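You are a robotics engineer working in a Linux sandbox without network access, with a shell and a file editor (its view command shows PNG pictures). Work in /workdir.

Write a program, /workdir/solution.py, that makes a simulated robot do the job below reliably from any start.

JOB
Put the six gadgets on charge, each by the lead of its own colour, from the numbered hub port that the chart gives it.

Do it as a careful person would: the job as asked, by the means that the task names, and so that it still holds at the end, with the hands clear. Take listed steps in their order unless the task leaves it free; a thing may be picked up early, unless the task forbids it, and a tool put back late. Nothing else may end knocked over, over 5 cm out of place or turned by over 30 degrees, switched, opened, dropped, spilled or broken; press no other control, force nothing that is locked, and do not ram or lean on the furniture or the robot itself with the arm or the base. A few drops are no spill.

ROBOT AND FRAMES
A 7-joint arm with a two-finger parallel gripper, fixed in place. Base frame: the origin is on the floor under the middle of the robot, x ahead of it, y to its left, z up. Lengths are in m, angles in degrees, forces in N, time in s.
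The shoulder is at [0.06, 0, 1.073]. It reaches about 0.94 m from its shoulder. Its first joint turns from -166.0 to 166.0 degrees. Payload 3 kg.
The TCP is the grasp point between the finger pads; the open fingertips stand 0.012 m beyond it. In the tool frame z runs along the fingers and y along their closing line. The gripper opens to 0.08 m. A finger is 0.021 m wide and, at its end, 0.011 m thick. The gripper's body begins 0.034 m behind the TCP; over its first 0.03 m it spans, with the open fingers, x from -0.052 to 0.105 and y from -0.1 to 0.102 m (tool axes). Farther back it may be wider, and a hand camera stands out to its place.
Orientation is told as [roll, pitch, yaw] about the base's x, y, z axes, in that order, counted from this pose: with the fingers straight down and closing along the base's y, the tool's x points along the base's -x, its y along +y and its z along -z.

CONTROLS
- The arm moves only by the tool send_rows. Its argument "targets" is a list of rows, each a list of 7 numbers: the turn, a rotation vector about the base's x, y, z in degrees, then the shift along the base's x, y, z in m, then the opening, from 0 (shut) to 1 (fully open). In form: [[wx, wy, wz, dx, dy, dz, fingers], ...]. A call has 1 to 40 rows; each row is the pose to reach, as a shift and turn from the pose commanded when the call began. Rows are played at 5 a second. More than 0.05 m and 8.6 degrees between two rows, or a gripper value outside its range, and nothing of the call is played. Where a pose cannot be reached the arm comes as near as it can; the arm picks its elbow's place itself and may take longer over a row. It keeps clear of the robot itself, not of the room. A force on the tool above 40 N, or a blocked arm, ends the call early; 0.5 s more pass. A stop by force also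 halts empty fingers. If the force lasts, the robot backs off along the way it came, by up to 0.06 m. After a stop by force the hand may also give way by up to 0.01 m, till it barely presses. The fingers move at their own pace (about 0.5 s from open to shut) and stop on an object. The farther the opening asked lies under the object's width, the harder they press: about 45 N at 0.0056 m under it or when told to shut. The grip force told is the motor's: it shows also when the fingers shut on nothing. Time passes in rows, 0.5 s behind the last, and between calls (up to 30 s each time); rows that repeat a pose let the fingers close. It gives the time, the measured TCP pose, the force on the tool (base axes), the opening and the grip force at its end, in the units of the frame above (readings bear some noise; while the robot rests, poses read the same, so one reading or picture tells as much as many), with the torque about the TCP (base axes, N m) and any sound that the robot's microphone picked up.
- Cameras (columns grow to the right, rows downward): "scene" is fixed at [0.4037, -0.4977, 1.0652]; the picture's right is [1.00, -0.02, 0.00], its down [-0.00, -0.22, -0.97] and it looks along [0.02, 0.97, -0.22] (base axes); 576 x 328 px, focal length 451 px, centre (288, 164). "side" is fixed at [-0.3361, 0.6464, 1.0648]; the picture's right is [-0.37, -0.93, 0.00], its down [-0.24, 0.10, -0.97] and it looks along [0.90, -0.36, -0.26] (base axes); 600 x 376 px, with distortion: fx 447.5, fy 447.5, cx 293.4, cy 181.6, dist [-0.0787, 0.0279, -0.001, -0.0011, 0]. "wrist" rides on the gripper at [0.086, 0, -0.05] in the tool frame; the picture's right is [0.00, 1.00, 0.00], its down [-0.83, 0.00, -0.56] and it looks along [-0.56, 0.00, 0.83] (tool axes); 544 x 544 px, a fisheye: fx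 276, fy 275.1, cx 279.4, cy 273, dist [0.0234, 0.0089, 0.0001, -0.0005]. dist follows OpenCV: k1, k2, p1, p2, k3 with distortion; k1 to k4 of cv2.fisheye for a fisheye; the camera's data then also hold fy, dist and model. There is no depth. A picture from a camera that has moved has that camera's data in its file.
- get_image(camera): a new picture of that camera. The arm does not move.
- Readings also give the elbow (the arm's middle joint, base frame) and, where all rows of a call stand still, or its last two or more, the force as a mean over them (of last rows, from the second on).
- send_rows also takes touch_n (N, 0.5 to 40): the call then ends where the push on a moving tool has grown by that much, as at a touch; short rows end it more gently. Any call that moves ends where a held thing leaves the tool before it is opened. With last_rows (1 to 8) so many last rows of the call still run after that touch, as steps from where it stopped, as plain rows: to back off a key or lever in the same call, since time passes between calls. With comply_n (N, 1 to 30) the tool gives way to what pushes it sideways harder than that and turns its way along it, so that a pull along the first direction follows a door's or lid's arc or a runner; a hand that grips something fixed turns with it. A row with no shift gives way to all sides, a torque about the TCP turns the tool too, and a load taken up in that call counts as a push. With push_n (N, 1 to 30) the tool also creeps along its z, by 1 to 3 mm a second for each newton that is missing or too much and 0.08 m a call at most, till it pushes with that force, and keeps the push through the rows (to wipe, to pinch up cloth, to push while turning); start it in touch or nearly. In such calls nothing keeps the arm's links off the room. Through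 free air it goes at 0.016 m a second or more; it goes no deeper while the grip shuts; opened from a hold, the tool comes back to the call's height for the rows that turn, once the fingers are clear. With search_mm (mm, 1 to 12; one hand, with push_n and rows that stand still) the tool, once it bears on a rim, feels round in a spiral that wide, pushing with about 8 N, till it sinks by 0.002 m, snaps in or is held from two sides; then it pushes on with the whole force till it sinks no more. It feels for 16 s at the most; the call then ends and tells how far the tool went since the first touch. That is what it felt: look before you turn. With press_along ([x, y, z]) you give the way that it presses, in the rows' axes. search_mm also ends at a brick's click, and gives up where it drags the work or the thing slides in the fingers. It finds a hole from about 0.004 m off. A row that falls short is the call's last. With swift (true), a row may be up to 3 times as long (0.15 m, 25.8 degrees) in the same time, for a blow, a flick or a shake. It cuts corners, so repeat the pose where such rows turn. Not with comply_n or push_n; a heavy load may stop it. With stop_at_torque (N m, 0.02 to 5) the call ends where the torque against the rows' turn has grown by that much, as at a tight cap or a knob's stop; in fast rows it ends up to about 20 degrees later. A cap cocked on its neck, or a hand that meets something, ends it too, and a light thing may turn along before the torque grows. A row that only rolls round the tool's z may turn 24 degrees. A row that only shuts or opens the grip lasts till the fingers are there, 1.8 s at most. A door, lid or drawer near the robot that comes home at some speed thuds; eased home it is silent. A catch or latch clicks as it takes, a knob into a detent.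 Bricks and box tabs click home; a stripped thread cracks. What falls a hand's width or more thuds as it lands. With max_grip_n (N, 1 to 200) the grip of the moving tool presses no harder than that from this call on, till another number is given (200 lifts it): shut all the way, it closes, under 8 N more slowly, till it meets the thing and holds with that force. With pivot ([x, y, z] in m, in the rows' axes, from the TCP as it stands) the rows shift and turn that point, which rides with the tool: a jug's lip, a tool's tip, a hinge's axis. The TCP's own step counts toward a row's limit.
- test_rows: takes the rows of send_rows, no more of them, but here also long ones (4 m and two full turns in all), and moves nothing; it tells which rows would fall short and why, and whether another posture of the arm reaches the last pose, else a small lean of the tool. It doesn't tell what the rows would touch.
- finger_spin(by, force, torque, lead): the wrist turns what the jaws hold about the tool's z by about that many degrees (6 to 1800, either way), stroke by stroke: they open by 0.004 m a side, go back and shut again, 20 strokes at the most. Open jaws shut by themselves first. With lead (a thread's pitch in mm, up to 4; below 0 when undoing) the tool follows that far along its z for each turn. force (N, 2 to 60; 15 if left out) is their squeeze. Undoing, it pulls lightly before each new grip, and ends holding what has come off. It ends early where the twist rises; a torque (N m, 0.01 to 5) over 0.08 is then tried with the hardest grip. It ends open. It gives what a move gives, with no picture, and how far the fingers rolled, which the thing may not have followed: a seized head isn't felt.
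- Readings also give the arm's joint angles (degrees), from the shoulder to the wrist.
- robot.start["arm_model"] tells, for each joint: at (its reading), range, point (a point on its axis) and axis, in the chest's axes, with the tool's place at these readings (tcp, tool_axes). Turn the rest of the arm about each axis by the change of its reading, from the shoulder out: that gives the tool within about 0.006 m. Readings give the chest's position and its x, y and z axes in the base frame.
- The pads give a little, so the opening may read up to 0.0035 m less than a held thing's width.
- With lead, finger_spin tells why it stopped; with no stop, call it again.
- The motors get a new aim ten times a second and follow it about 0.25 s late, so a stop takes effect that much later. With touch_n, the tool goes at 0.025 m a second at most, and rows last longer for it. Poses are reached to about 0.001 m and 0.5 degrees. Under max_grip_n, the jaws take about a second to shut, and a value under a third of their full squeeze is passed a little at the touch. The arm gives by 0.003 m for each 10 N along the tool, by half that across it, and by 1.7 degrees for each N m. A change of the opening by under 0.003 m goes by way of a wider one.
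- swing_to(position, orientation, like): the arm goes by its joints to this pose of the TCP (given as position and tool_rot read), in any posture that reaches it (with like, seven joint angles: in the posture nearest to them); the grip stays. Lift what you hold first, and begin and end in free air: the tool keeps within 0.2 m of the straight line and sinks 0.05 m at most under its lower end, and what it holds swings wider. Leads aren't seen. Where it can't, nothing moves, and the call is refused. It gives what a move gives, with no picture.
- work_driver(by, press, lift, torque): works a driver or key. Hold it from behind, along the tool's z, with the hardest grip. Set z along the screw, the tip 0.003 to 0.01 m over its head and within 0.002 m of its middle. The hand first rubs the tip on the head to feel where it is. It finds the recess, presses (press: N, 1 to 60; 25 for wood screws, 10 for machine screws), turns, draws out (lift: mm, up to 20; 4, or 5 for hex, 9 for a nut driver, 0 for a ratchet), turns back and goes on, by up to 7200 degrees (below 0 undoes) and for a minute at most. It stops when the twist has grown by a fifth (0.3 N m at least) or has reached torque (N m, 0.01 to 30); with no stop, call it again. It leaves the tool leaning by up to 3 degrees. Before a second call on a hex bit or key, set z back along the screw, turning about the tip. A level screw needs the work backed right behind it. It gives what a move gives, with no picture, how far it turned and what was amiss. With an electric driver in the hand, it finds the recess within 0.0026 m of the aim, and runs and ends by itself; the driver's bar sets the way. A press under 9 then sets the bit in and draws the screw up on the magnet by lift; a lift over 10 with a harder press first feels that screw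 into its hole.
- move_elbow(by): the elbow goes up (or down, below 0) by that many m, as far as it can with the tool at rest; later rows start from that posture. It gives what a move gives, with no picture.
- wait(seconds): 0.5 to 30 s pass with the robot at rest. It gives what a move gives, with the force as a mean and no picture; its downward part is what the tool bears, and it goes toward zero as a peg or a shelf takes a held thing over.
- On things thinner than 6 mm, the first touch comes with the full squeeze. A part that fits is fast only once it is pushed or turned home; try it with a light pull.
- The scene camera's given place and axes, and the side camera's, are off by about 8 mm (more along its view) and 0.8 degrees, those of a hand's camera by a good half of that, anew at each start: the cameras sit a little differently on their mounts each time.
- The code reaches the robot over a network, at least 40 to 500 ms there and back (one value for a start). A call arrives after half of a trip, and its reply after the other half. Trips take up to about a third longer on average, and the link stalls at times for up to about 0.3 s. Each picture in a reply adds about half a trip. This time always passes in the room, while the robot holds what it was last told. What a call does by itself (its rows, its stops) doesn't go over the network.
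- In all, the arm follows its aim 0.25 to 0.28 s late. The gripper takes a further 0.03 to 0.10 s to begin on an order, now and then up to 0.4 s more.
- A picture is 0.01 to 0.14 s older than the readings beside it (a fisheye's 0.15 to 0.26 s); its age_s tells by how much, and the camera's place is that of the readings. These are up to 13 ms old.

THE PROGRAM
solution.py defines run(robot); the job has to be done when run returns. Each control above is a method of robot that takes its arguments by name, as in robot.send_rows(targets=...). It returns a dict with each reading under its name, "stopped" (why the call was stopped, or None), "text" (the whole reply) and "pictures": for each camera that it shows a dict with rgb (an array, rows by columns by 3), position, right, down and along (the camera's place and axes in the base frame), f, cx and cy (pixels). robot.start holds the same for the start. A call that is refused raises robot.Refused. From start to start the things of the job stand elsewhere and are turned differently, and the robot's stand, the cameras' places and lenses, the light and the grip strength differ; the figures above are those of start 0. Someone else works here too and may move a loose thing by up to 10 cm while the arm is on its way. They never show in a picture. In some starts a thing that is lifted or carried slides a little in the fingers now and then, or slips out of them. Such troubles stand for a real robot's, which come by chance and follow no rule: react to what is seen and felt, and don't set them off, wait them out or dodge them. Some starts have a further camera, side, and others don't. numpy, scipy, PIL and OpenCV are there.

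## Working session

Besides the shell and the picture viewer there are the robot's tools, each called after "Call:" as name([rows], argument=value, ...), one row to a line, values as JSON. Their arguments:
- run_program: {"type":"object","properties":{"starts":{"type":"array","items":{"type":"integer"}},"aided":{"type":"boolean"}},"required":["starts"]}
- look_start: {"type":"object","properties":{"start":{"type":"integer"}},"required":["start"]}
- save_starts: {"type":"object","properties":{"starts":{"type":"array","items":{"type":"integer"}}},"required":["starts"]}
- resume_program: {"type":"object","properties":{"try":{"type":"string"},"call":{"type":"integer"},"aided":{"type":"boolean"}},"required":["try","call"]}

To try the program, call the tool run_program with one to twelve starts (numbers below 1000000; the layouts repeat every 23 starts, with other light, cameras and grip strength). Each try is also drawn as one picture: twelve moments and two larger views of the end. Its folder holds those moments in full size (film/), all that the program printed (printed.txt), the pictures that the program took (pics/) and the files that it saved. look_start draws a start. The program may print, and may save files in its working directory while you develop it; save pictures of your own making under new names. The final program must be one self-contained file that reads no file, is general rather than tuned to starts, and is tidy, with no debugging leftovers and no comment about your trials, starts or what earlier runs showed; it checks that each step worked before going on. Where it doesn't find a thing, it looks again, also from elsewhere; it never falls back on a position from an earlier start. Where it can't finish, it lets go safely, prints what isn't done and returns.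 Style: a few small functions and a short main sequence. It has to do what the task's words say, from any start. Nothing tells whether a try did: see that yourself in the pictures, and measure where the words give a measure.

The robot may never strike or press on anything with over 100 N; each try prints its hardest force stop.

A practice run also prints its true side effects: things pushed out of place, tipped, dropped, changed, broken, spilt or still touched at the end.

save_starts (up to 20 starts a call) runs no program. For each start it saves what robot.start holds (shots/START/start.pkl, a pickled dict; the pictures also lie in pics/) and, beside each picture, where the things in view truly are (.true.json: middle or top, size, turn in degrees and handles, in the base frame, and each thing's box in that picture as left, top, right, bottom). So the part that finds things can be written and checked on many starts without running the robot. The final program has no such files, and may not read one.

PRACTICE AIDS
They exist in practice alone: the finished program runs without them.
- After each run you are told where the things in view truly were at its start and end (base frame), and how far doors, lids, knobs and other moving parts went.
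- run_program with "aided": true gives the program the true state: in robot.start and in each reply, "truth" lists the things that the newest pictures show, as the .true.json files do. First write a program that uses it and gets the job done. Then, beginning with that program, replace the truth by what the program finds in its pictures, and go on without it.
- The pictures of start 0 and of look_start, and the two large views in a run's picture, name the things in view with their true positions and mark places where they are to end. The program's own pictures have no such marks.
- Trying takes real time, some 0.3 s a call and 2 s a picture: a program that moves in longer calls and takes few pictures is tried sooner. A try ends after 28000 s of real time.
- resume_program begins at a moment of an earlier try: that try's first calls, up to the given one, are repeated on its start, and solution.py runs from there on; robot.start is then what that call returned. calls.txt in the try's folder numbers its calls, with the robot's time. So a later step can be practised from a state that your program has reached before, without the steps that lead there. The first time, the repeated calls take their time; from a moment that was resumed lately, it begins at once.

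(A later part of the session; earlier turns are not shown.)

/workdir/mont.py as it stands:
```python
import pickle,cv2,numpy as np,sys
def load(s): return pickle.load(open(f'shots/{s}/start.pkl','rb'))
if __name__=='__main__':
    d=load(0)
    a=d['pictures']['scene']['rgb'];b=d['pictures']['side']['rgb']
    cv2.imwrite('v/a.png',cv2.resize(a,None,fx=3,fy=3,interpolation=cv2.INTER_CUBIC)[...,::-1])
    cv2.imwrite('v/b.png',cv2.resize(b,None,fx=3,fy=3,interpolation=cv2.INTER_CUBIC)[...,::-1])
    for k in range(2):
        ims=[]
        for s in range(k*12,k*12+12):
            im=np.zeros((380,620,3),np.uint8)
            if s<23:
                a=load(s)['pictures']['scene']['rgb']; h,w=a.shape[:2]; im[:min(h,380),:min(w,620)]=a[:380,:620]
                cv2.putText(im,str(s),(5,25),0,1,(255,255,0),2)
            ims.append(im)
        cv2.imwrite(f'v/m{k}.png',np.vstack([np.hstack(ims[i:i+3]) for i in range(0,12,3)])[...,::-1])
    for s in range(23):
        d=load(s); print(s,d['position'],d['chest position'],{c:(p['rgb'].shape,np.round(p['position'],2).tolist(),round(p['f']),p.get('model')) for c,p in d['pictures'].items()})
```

View /workdir/v/a.png

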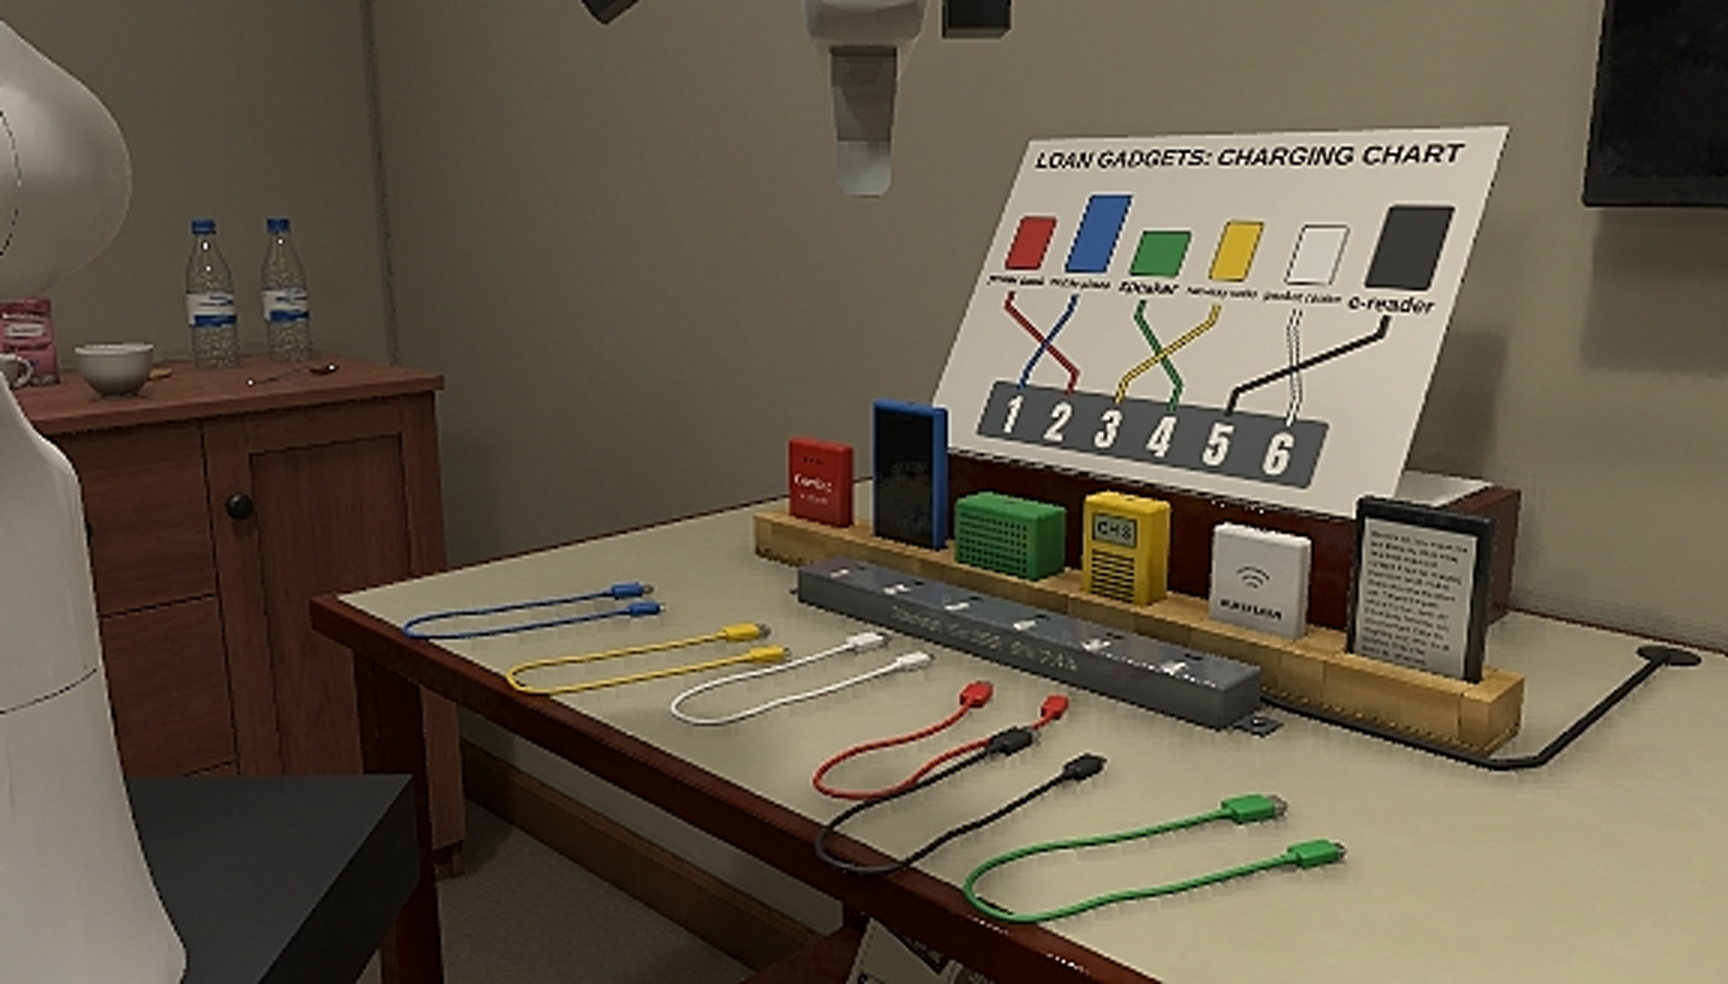

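View /workdir/v/b.png

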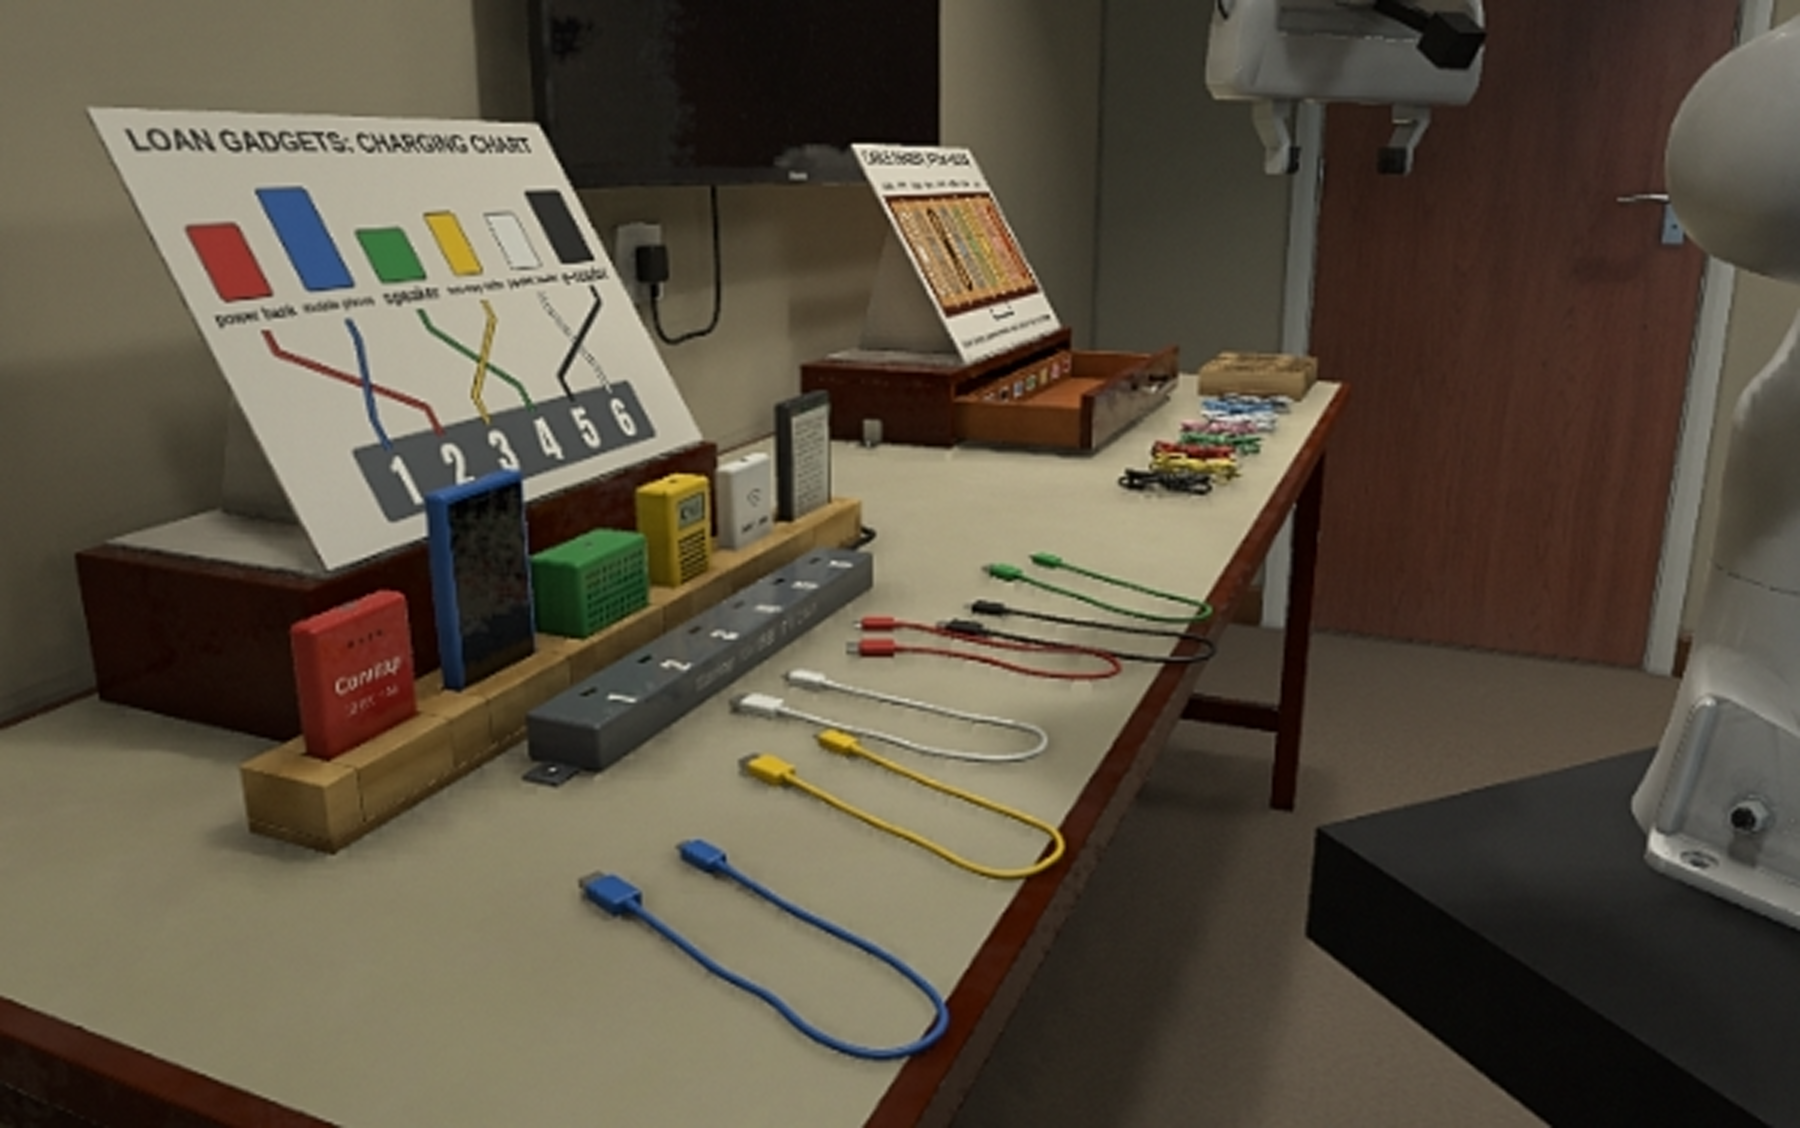

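View /workdir/v/m0.png

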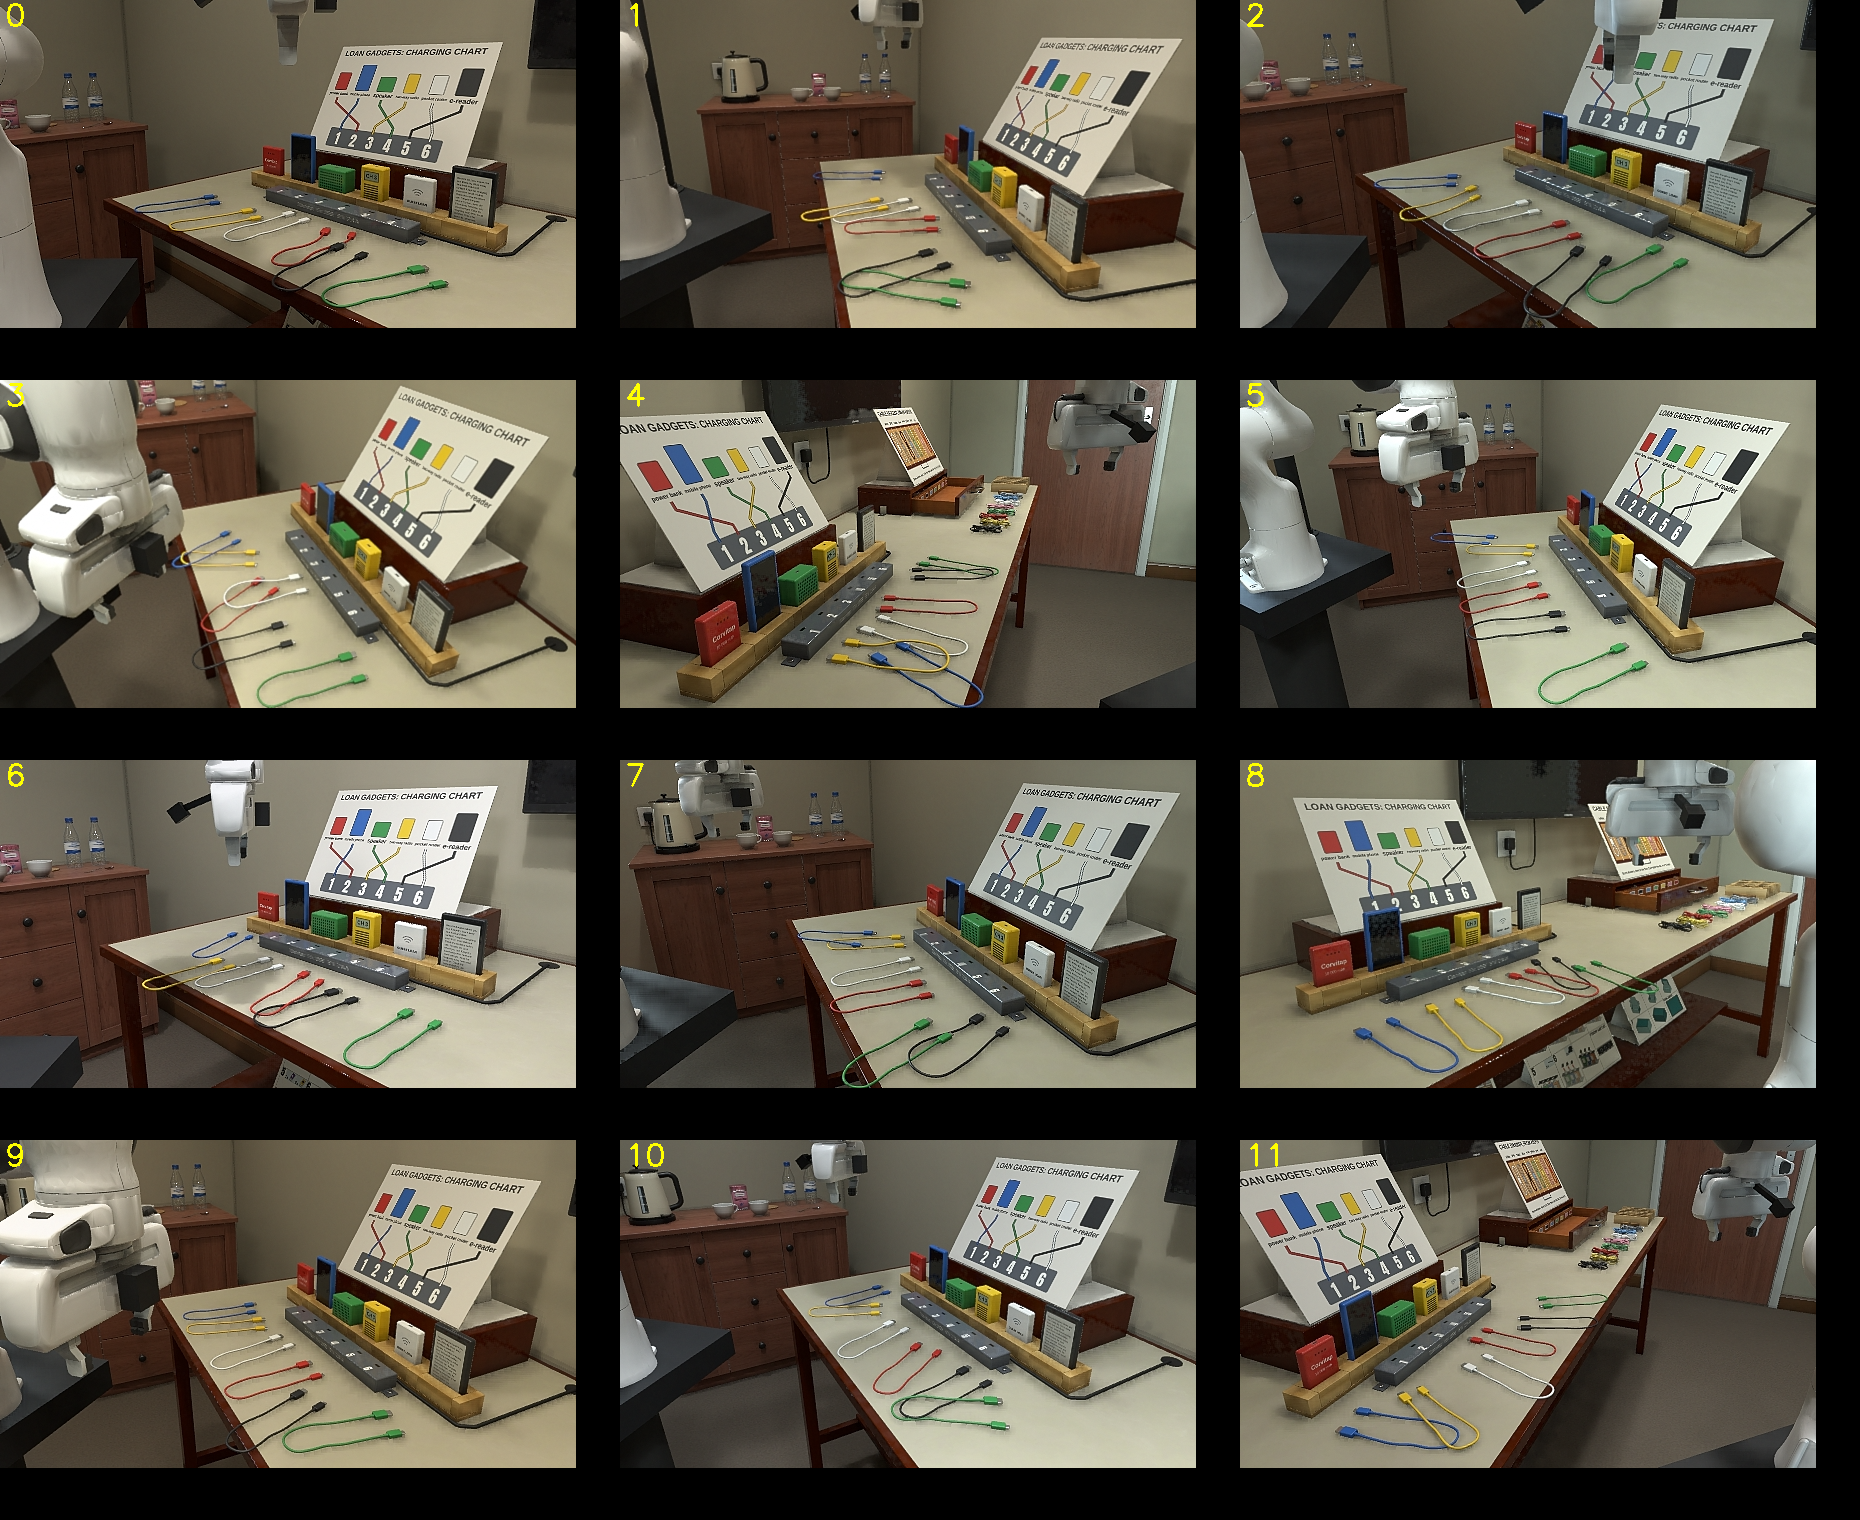

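```bash
cd /workdir; cat > m2.py <<'E'
from mont import *
import json
ims=[]
for s in [2,3,5,7,9,11,12,14,18,21]:
    a=load(s)['pictures']['side']['rgb'].copy(); cv2.putText(a,str(s),(5,25),0,1,(255,255,0),2); ims.append(a)
ims+= [ims[0]*0]*2
cv2.imwrite('v/m2.png',np.vstack([np.hstack(ims[i:i+3]) for i in range(0,12,3)])[...,::-1])
for s in range(23):
    names={}
    for c in ['scene','side','wrist']:
        for t in json.load(open(f'shots/{s}/pics/000_{c}.true.json'))['things']:
            names[(t['name'],tuple(t['centre']))]=t
    print(s,[(k[0][0],k[1],t.get('yaw')) for k,t in names.items() if k[0]=='hub plug'], set(k[0] for k in names))
E
python3 m2.py
```

```text
0 [('h', (0.492, 0.332, 0.744), -23.0), ('h', (0.232, 0.563, 0.744), -67.0), ('h', (0.624, 0.165, 0.744), -70.0), ('h', (0.333, 0.456, 0.744), -66.0), ('h', (0.423, 0.435, 0.744), -52.0)] {'hub plug', 'gadget plug', 'charging lead'}
1 [('h', (0.482, 0.361, 0.744), -57.0), ('h', (0.213, 0.56, 0.744), -62.0), ('h', (0.631, 0.169, 0.744), -69.0), ('h', (0.324, 0.386, 0.744), -34.0), ('h', (0.383, 0.418, 0.744), -35.0)] {'hub plug', 'gadget plug', 'charging lead'}
2 [('h', (0.509, 0.281, 0.744), -61.0), ('h', (0.256, 0.513, 0.744), -81.0), ('h', (0.666, 0.197, 0.744), -49.0), ('h', (0.312, 0.443, 0.744), -34.0), ('h', (0.432, 0.371, 0.744), -59.0)] {'hub plug', 'gadget plug', 'charging lead'}
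3 [('h', (0.485, 0.322, 0.744), -18.0), ('h', (0.311, 0.474, 0.744), -16.0), ('h', (0.738, 0.184, 0.744), -48.0), ('h', (0.421, 0.42, 0.744), -70.0), ('h', (0.561, 0.368, 0.744), -51.0)] {'hub plug', 'gadget plug', 'charging lead'}
4 [('h', (0.545, 0.367, 0.744), -32.0), ('h', (0.393, 0.445, 0.744), -72.0), ('h', (0.732, 0.182, 0.744), -51.0), ('h', (0.417, 0.502, 0.744), -41.0), ('h', (0.484, 0.43, 0.744), -58.0)] {'hub plug', 'gadget plug', 'charging lead'}
5 [('h', (0.591, 0.25, 0.744), -37.0), ('h', (0.34, 0.437, 0.744), -72.0), ('h', (0.834, 0.129, 0.744), -30.0), ('h', (0.477, 0.436, 0.744), -69.0), ('h', (0.512, 0.332, 0.744), -34.0)] {'hub plug', 'gadget plug', 'charging lead'}
6 [('h', (0.507, 0.458, 0.744), -32.0), ('h', (0.327, 0.74, 0.744), -27.0), ('h', (0.669, 0.286, 0.744), -46.0), ('h', (0.319, 0.538, 0.744), -48.0), ('h', (0.424, 0.544, 0.744), -55.0)] {'hub plug', 'gadget plug', 'charging lead'}
7 [('h', (0.493, 0.368, 0.744), -50.0), ('h', (0.283, 0.577, 0.744), -75.0), ('h', (0.551, 0.237, 0.744), -26.0), ('h', (0.362, 0.576, 0.744), -71.0), ('h', (0.432, 0.461, 0.744), -45.0)] {'hub plug', 'gadget plug', 'charging lead'}
8 [('h', (0.584, 0.302, 0.744), -37.0), ('h', (0.35, 0.537, 0.744), -42.0), ('h', (0.622, 0.163, 0.744), -55.0), ('h', (0.435, 0.446, 0.744), -60.0), ('h', (0.517, 0.386, 0.744), -28.0)] {'hub plug', 'gadget plug', 'charging lead'}
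9 [('h', (0.554, 0.33, 0.744), -44.0), ('h', (0.321, 0.595, 0.744), -48.0), ('h', (0.727, 0.209, 0.744), -57.0), ('h', (0.38, 0.508, 0.744), -59.0), ('h', (0.457, 0.427, 0.744), -35.0)] {'hub plug', 'gadget plug', 'charging lead'}
10 [('h', (0.61, 0.254, 0.744), -16.0), ('h', (0.407, 0.57, 0.744), -39.0), ('h', (0.79, 0.101, 0.745), -76.0), ('h', (0.449, 0.444, 0.744), -70.0), ('h', (0.518, 0.347, 0.744), -26.0)] {'hub plug', 'gadget plug', 'charging lead'}
11 [('h', (0.627, 0.36, 0.744), -46.0), ('h', (0.404, 0.631, 0.744), -40.0), ('h', (0.739, 0.14, 0.744), -9.0), ('h', (0.465, 0.533, 0.744), -72.0), ('h', (0.521, 0.402, 0.744), -60.0)] {'hub plug', 'gadget plug', 'charging lead'}
12 [('h', (0.551, 0.299, 0.744), -50.0), ('h', (0.321, 0.467, 0.744), -14.0), ('h', (0.681, 0.118, 0.744), -16.0), ('h', (0.45, 0.452, 0.744), -32.0), ('h', (0.496, 0.359, 0.744), -43.0)] {'hub plug', 'gadget plug', 'charging lead'}
13 [('h', (0.49, 0.331, 0.744), -58.0), ('h', (0.224, 0.522, 0.744), -23.0), ('h', (0.61, 0.181, 0.744), -81.0), ('h', (0.303, 0.443, 0.744), -57.0), ('h', (0.414, 0.393, 0.744), -45.0)] {'hub plug', 'gadget plug', 'charging lead'}
14 [('h', (0.551, 0.297, 0.744), -39.0), ('h', (0.337, 0.514, 0.744), -44.0), ('h', (0.616, 0.068, 0.744), -36.0), ('h', (0.407, 0.445, 0.744), -68.0), ('h', (0.433, 0.335, 0.744), -33.0)] {'hub plug', 'gadget plug', 'charging lead'}
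15 [('h', (0.496, 0.329, 0.744), -41.0), ('h', (0.256, 0.475, 0.744), -38.0), ('h', (0.744, 0.232, 0.744), -59.0), ('h', (0.384, 0.464, 0.744), -63.0), ('h', (0.453, 0.444, 0.744), -55.0)] {'hub plug', 'gadget plug', 'charging lead'}
16 [('h', (0.534, 0.329, 0.744), -35.0), ('h', (0.324, 0.607, 0.744), -78.0), ('h', (0.752, 0.251, 0.744), -50.0), ('h', (0.38, 0.428, 0.744), -33.0), ('h', (0.478, 0.404, 0.744), -50.0)] {'hub plug', 'gadget plug', 'charging lead'}
17 [('h', (0.531, 0.269, 0.744), -41.0), ('h', (0.294, 0.451, 0.744), -74.0), ('h', (0.664, 0.084, 0.744), -40.0), ('h', (0.402, 0.405, 0.744), -26.0), ('h', (0.473, 0.338, 0.744), -31.0)] {'hub plug', 'gadget plug', 'charging lead'}
18 [('h', (0.504, 0.272, 0.744), -58.0), ('h', (0.298, 0.487, 0.744), -82.0), ('h', (0.656, 0.107, 0.744), -56.0), ('h', (0.372, 0.355, 0.744), -22.0), ('h', (0.462, 0.386, 0.744), -48.0)] {'hub plug', 'gadget plug', 'charging lead'}
19 [('h', (0.566, 0.353, 0.744), -36.0), ('h', (0.367, 0.671, 0.744), -9.0), ('h', (0.78, 0.262, 0.744), -48.0), ('h', (0.393, 0.529, 0.744), -58.0), ('h', (0.49, 0.429, 0.744), -21.0)] {'hub plug', 'gadget plug', 'charging lead'}
20 [('h', (0.589, 0.217, 0.744), -37.0), ('h', (0.404, 0.509, 0.744), -62.0), ('h', (0.666, 0.038, 0.744), -47.0), ('h', (0.397, 0.323, 0.744), -21.0), ('h', (0.542, 0.315, 0.744), -50.0)] {'hub plug', 'gadget plug', 'charging lead'}
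21 [('h', (0.576, 0.378, 0.744), -29.0), ('h', (0.368, 0.616, 0.744), -57.0), ('h', (0.636, 0.167, 0.744), -31.0), ('h', (0.432, 0.516, 0.744), -49.0), ('h', (0.507, 0.464, 0.744), -28.0)] {'hub plug', 'gadget plug', 'charging lead'}
22 [('h', (0.586, -0.199, 0.744), -89.0), ('h', (0.608, 0.125, 0.744), -123.0), ('h', (0.531, -0.327, 0.744), -71.0), ('h', (0.479, -0.02, 0.744), -52.0), ('h', (0.58, -0.079, 0.744), -98.0)] {'hub plug', 'gadget plug', 'charging lead'}
```

View /workdir/v/m1.png

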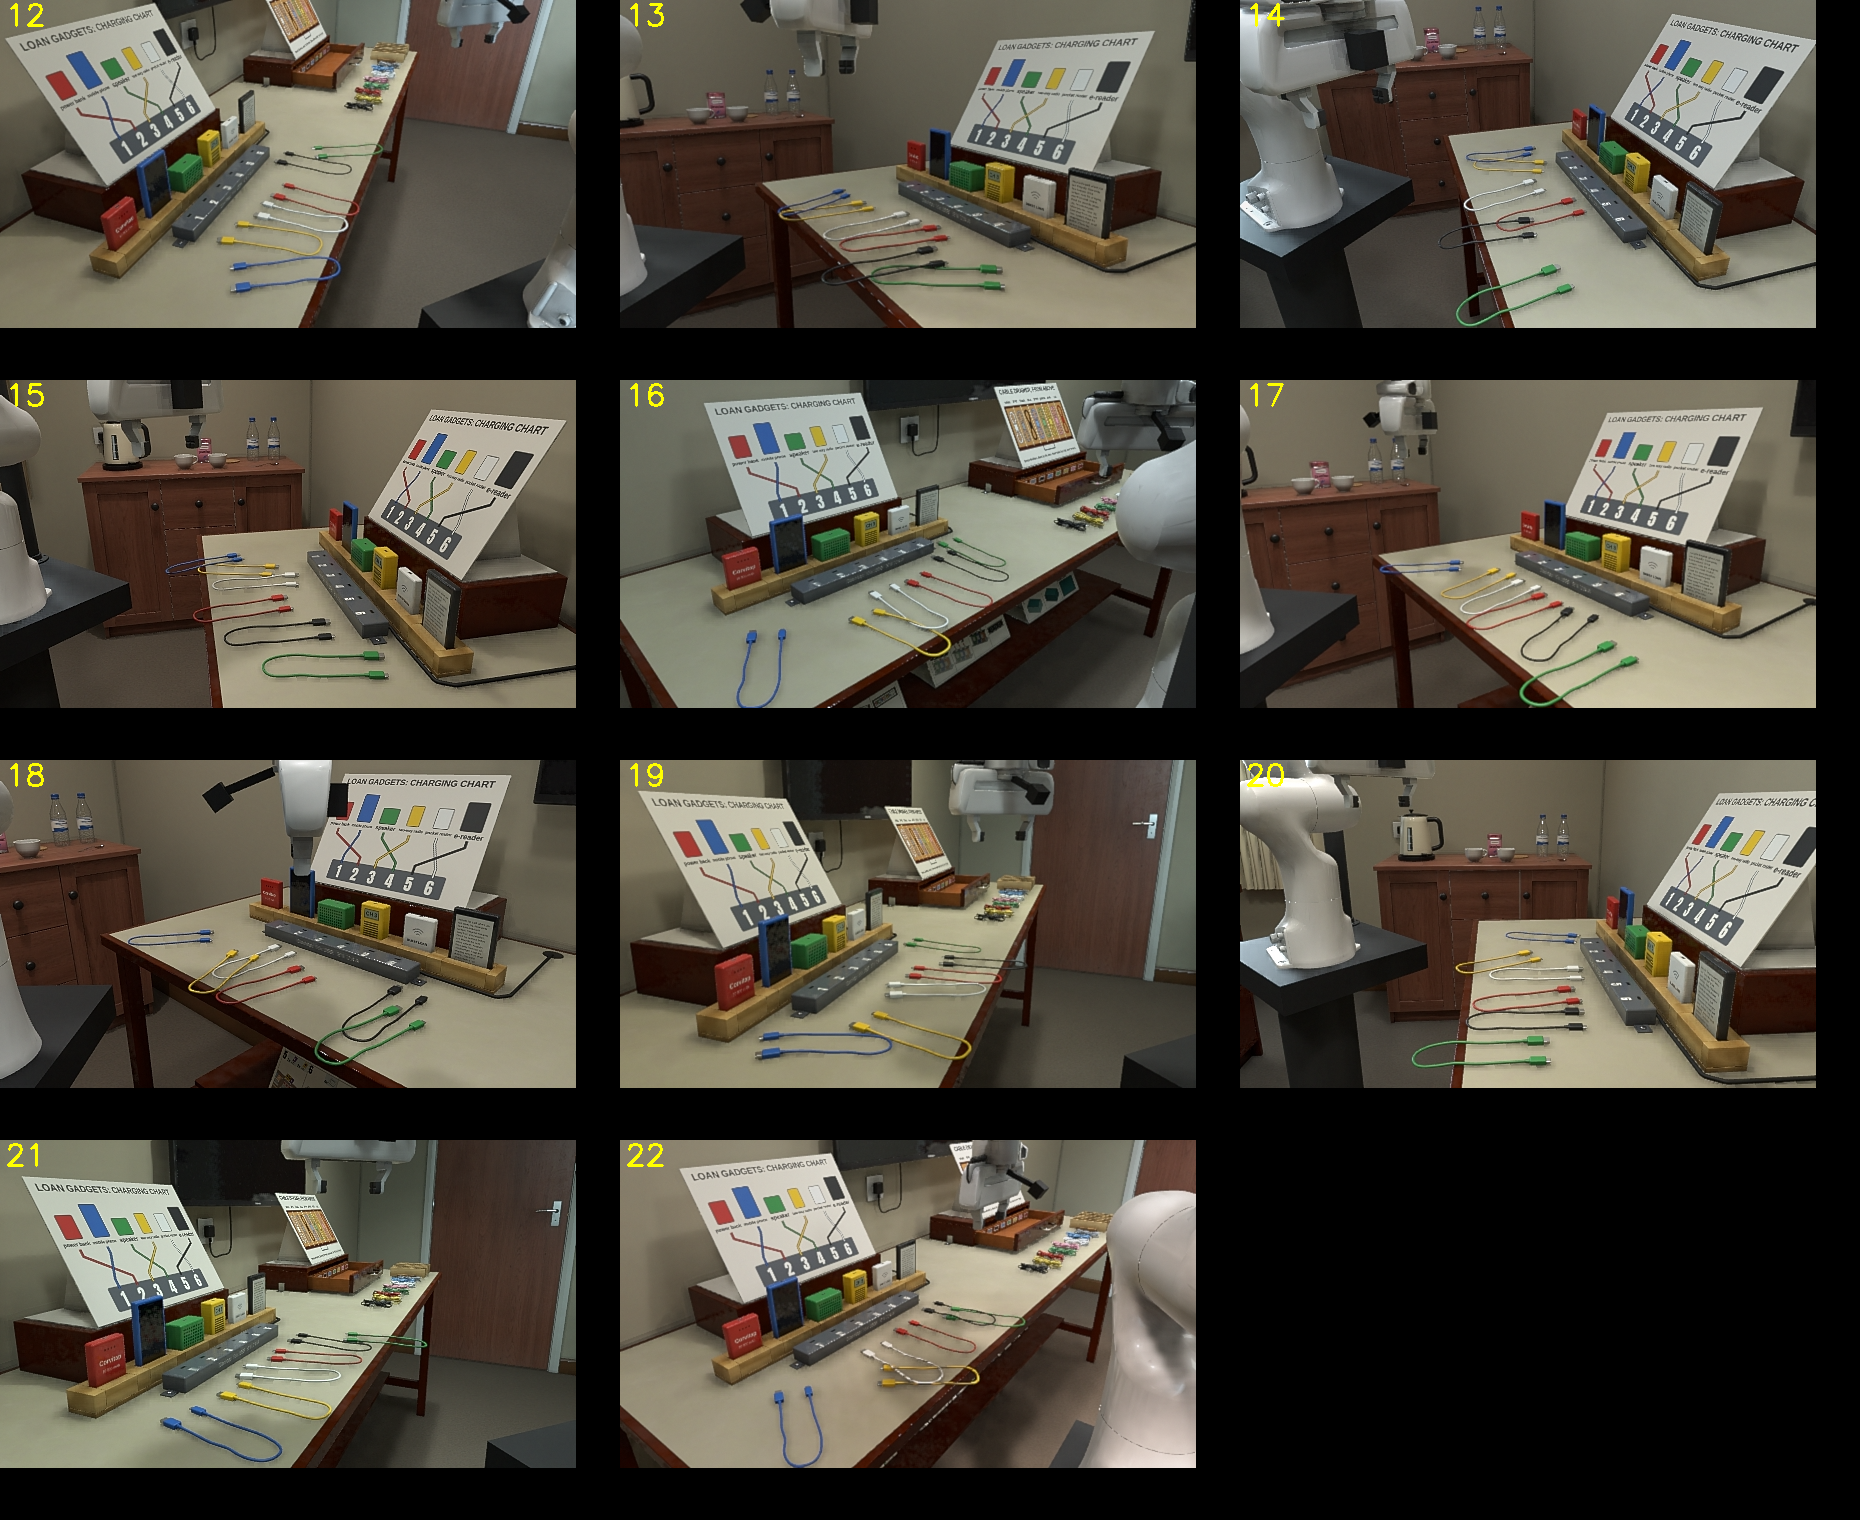

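View /workdir/v/m2.png

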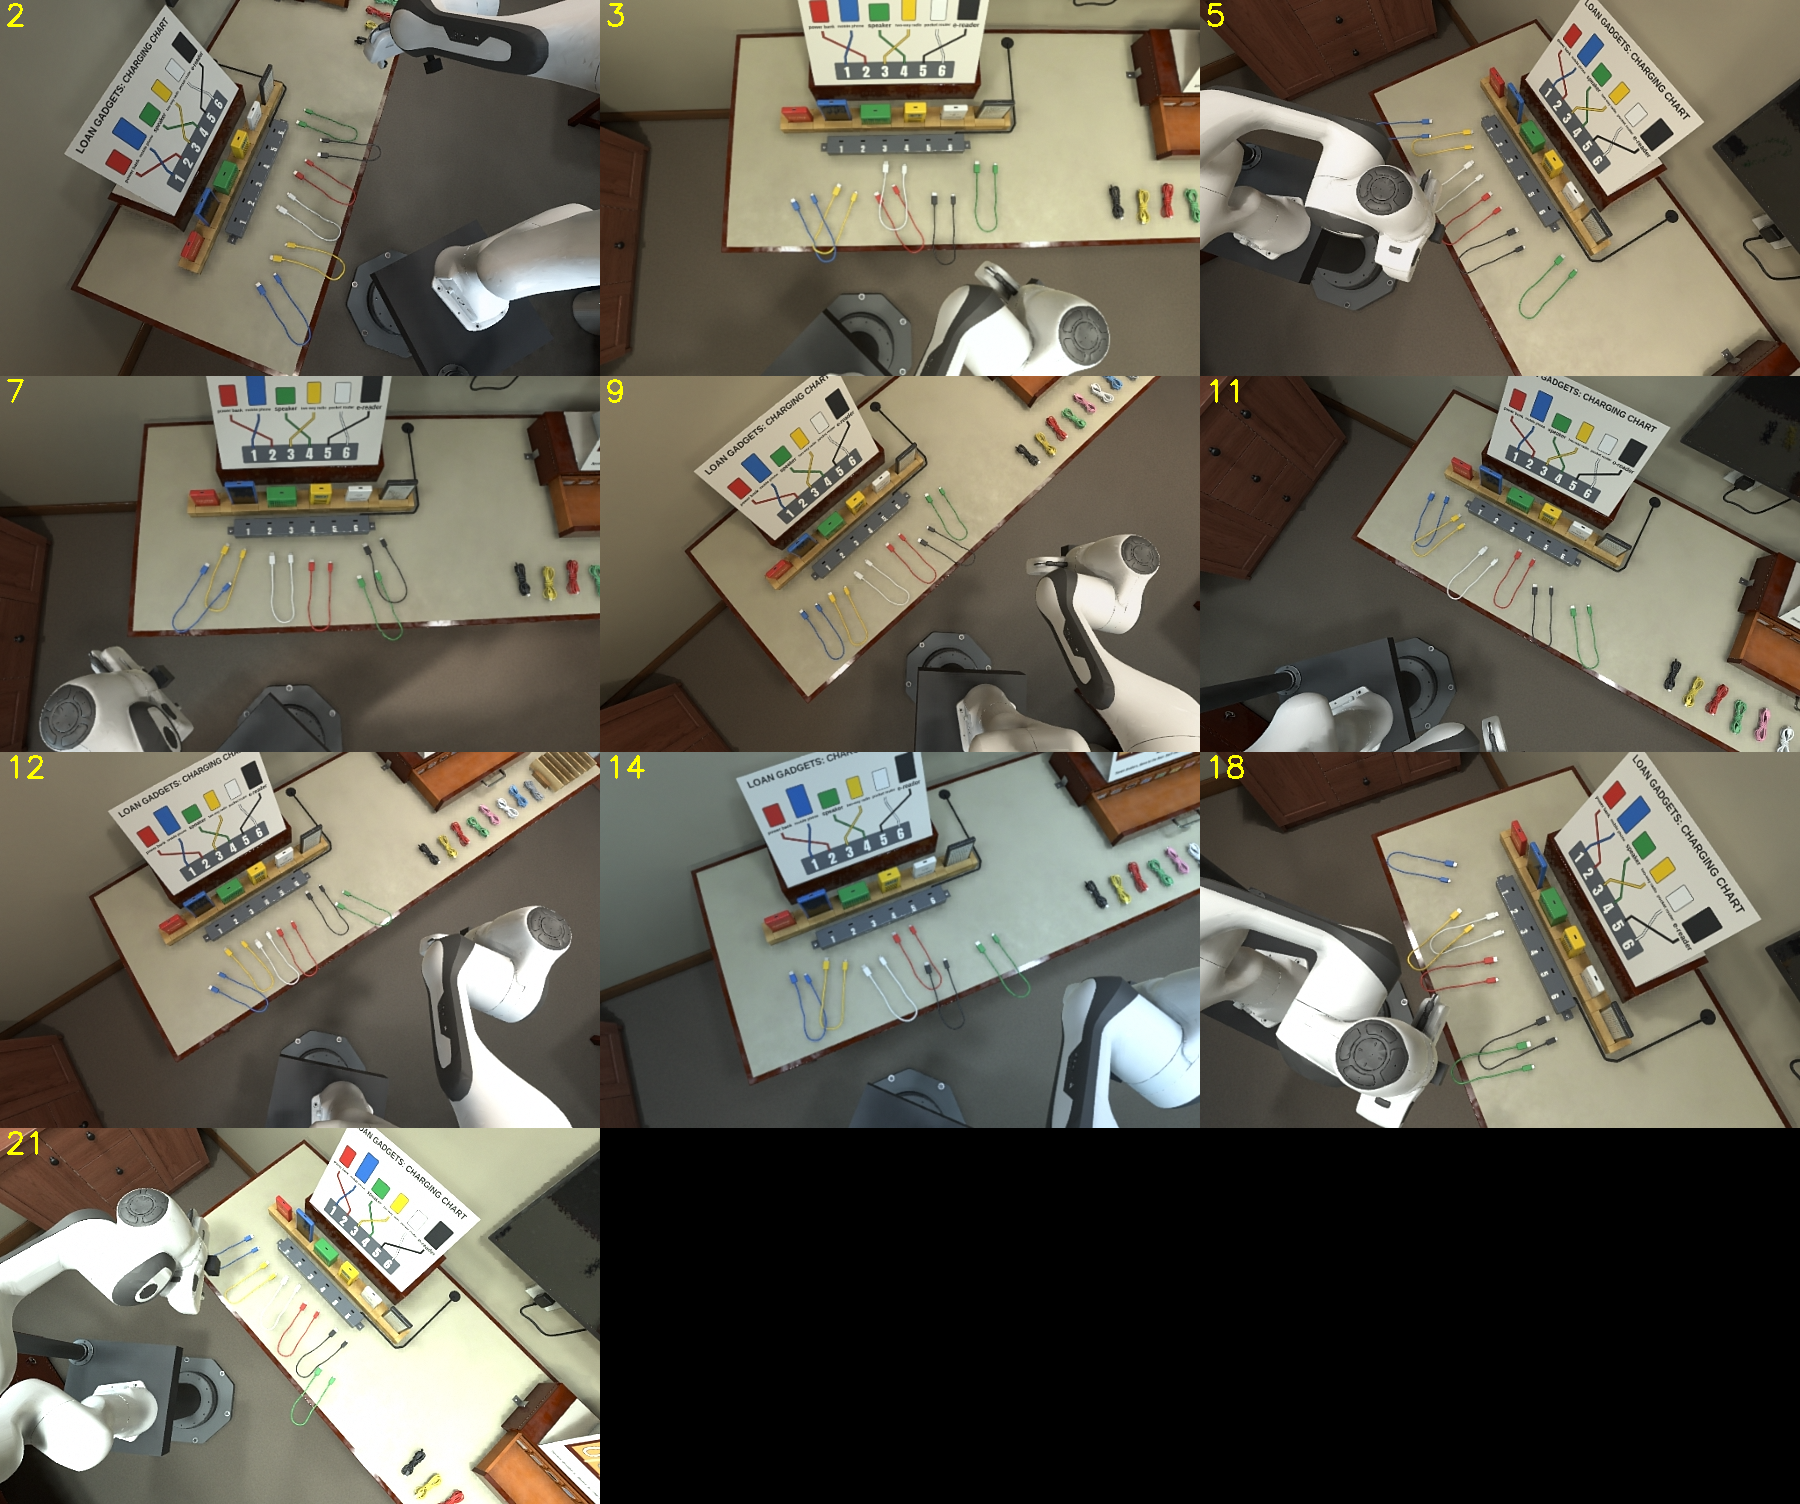

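```bash
cd /workdir; cat > lib.py <<'E'
import numpy as np, cv2, pickle, time
from scipy.spatial.transform import Rotation as Rot
R0=np.diag([-1.,1,-1])
UP=np.array([0,0,1.])
def unit(v): v=np.asarray(v,float); return v/np.linalg.norm(v)
def rot(axis,deg): return Rot.from_rotvec(unit(axis)*np.radians(deg)).as_matrix()
def pose_of(r): return np.array(r['position'],float), Rot.from_euler('xyz',r['tool_rot'],degrees=True).as_matrix()@R0
def rpy(R): return Rot.from_matrix(R@R0.T).as_euler('xyz',degrees=True)
def project(c,P):
    P=np.asarray(P,float); d=P-c['position']
    x,y,z=d@c['right'],d@c['down'],d@c['along']
    k=c.get('dist'); fx=c['f']; fy=c.get('fy',fx)
    if c.get('model')=='fisheye':
        r=np.hypot(x,y)+1e-12; t=np.arctan2(r,z); t2=t*t
        s=t*(1+t2*(k[0]+t2*(k[1]+t2*(k[2]+t2*k[3]))))/r
        a,b=x*s,y*s
    else:
        a,b=x/z,y/z
        if k is not None:
            r2=a*a+b*b; s=1+r2*(k[0]+r2*(k[1]+r2*k[4]))
            a,b=a*s+2*k[2]*a*b+k[3]*(r2+2*a*a), b*s+k[2]*(r2+2*b*b)+2*k[3]*a*b
    return np.stack([c['cx']+fx*a,c['cy']+fy*b],-1)
def rays(c,uv):
    uv=np.asarray(uv,float); fx=c['f']; fy=c.get('fy',fx); k=c.get('dist')
    a=(uv[...,0]-c['cx'])/fx; b=(uv[...,1]-c['cy'])/fy
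    if c.get('model')=='fisheye':
        td=np.hypot(a,b)+1e-12; t=td.copy()
        for _ in range(8):
            t2=t*t; t=td/(1+t2*(k[0]+t2*(k[1]+t2*(k[2]+t2*k[3]))))
        x,y,z=a/td*np.sin(t),b/td*np.sin(t),np.cos(t)
    else:
        x,y=a,b
        if k is not None:
            for _ in range(10):
                r2=x*x+y*y; s=1+r2*(k[0]+r2*(k[1]+r2*k[4]))
                x,y=(a-2*k[2]*x*y-k[3]*(r2+2*x*x))/s,(b-k[2]*(r2+2*y*y)-2*k[3]*x*y)/s
        z=np.ones_like(x)
    d=x[...,None]*c['right']+y[...,None]*c['down']+z[...,None]*c['along']
    return d/np.linalg.norm(d,axis=-1,keepdims=True)
def onplane(c,uv,z):
    d=rays(c,uv); return c['position']+d*((z-c['position'][2])/d[...,2])[...,None]
class Arm:
    def __init__(s,robot):
        s.robot=robot; s.r=robot.start; s.p,s.R=pose_of(s.r); s.g=1.0; s.n=0; s.log=[]
    def rows(s,p,R,g=None,step=0.04,turn=8,hold=0,n=None):
        g=s.g if g is None else g
        w=Rot.from_matrix(R@s.R.T).as_rotvec(degrees=True); d=np.asarray(p)-s.p
        n=n or max(1,int(np.ceil(max(np.linalg.norm(d)/step,np.linalg.norm(w)/turn))))
        return [[*(w*f),*(d*f),g] for f in [(i+1)/n for i in range(n)]+[1]*hold]
    def go(s,p=None,R=None,g=None,step=0.04,turn=8,hold=0,**kw):
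        p=s.p if p is None else np.asarray(p,float); R=s.R if R is None else R
        rows=s.rows(p,R,g,step,turn,hold)
        if len(rows)>40:
            w=Rot.from_matrix(R@s.R.T).as_rotvec()
            s.go((s.p+p)/2,Rot.from_rotvec(w/2).as_matrix()@s.R,g,step,turn,0,**kw)
            return s.go(p,R,g,step,turn,hold,**kw)
        s.r=s.robot.send_rows(targets=[[float(x) for x in r] for r in rows],**kw)
        s.g=rows[-1][6]
        pm,Rm=pose_of(s.r)
        if s.r['stopped'] or kw.get('push_n') or kw.get('comply_n'):
            print('STOP',s.r['stopped']); s.p,s.R=pm,Rm
        else: s.p,s.R=p,R
        s.err=(pm-p,Rot.from_matrix(Rm@R.T).as_rotvec(degrees=True))
        return s.r
    def show(s,tag=''):
        r=s.r; print(tag,'t',r['time'],r['position'],r['tool_rot'],'F',r['ft_force'],'T',r['torque'],'w',r['grip_width'],r['finger_force'],'q',r['joint angles'],'err',np.round(s.err[0]*1000,1),np.round(s.err[1],2))
    def snap(s,name,cam='wrist'):
        r=s.robot.get_image(camera=cam); c=dict(r['pictures'][cam]); c['read']={k:v for k,v in r.items() if k not in('pictures',)}
        c['last']={k:v for k,v in s.r.items() if k not in('pictures',)}
        pickle.dump(c,open(f'{name}.pkl','wb')); return c
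E
python3 - <<'E'
from lib import *
from mont import load
d=load(0); c=d['pictures']['scene']
for z in (0.76,0.765,0.77):
    print(onplane(c,np.array([[799,568],[830,557],[1262,667],[1225,686]])/3-0.33,z).round(3))
print(onplane(c,np.array([[800,603],[1225,727]])/3-0.33,0.74).round(3))
c=d['pictures']['side']
print(onplane(c,np.array([[528,760],[597,771]])/3-0.33,0.74).round(3))
E
cat > exp.py <<'E'
def run(robot):
    a=Arm(robot)
    print(robot.start.keys())
    yaw=43; v=rot(UP,yaw)@[1,0,0]; u=rot(UP,yaw)@[0,-1,0]
    H=np.array([0.555,0.44,0.74])
    R=rot(UP,yaw)@R0
    t=time.time()
    a.go(H-0.1*v+0.3*UP,R,hold=2); a.show(); print(a.r['text']); print(a.r.keys(), a.r['pictures'].keys()); print(time.time()-t)
    a.snap('p0'); print(time.time()-t)
    a.snap('s0','scene'); a.snap('d0','side')
    a.go(H-0.0*v+0.22*UP,rot(u,-25)@R,hold=2); a.show(); a.snap('p1')
    for i,du in enumerate([-0.15,0,0.15]):
        a.go(H-0.0*v+du*u+0.22*UP,R,hold=2); a.show(); a.snap(f'p2_{i}')
    a.go(H-0.04*v+0.2*UP,R,hold=2)
    a.go(H-0.04*v+0.06*UP,R,hold=2); a.show(); a.snap('p3'); a.snap('s3','scene'); a.snap('d3','side')
    a.go(H-0.1*v+0.06*UP,R,hold=2); a.show(); a.snap('p4')
    a.go(H-0.1*v+0.2*UP,R,hold=2)
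    a.go([0.4,-0.15,1.02],R0,hold=2); a.show(); a.snap('s5','scene')
    a.go([0.4,-0.15,1.02],rot(UP,90)@R0,g=0.1,hold=4); a.show(); a.snap('s6','scene'); a.snap('p6')
    print(time.time()-t)
E
cat lib.py exp.py > solution.py
```

```text
[[0.37  0.564 0.76 ]
 [0.395 0.597 0.76 ]
 [0.677 0.326 0.76 ]
 [0.643 0.293 0.76 ]]
[[0.371 0.546 0.765]
 [0.395 0.579 0.765]
 [0.672 0.313 0.765]
 [0.639 0.28  0.765]]
[[0.371 0.529 0.77 ]
 [0.395 0.561 0.77 ]
 [0.668 0.299 0.77 ]
 [0.635 0.267 0.77 ]]
[[0.372 0.533 0.74 ]
 [0.64  0.275 0.74 ]]
[[0.412 0.572 0.74 ]
 [0.382 0.536 0.74 ]]
```

```bash
cd /workdir; sed -i 's/H=np.array(\[0.555,0.44,0.74\])/H=np.array([0.52,0.42,0.74])/; s/yaw=43/yaw=46/' exp.py; cat lib.py exp.py > solution.py
```

```text
(no output)
```

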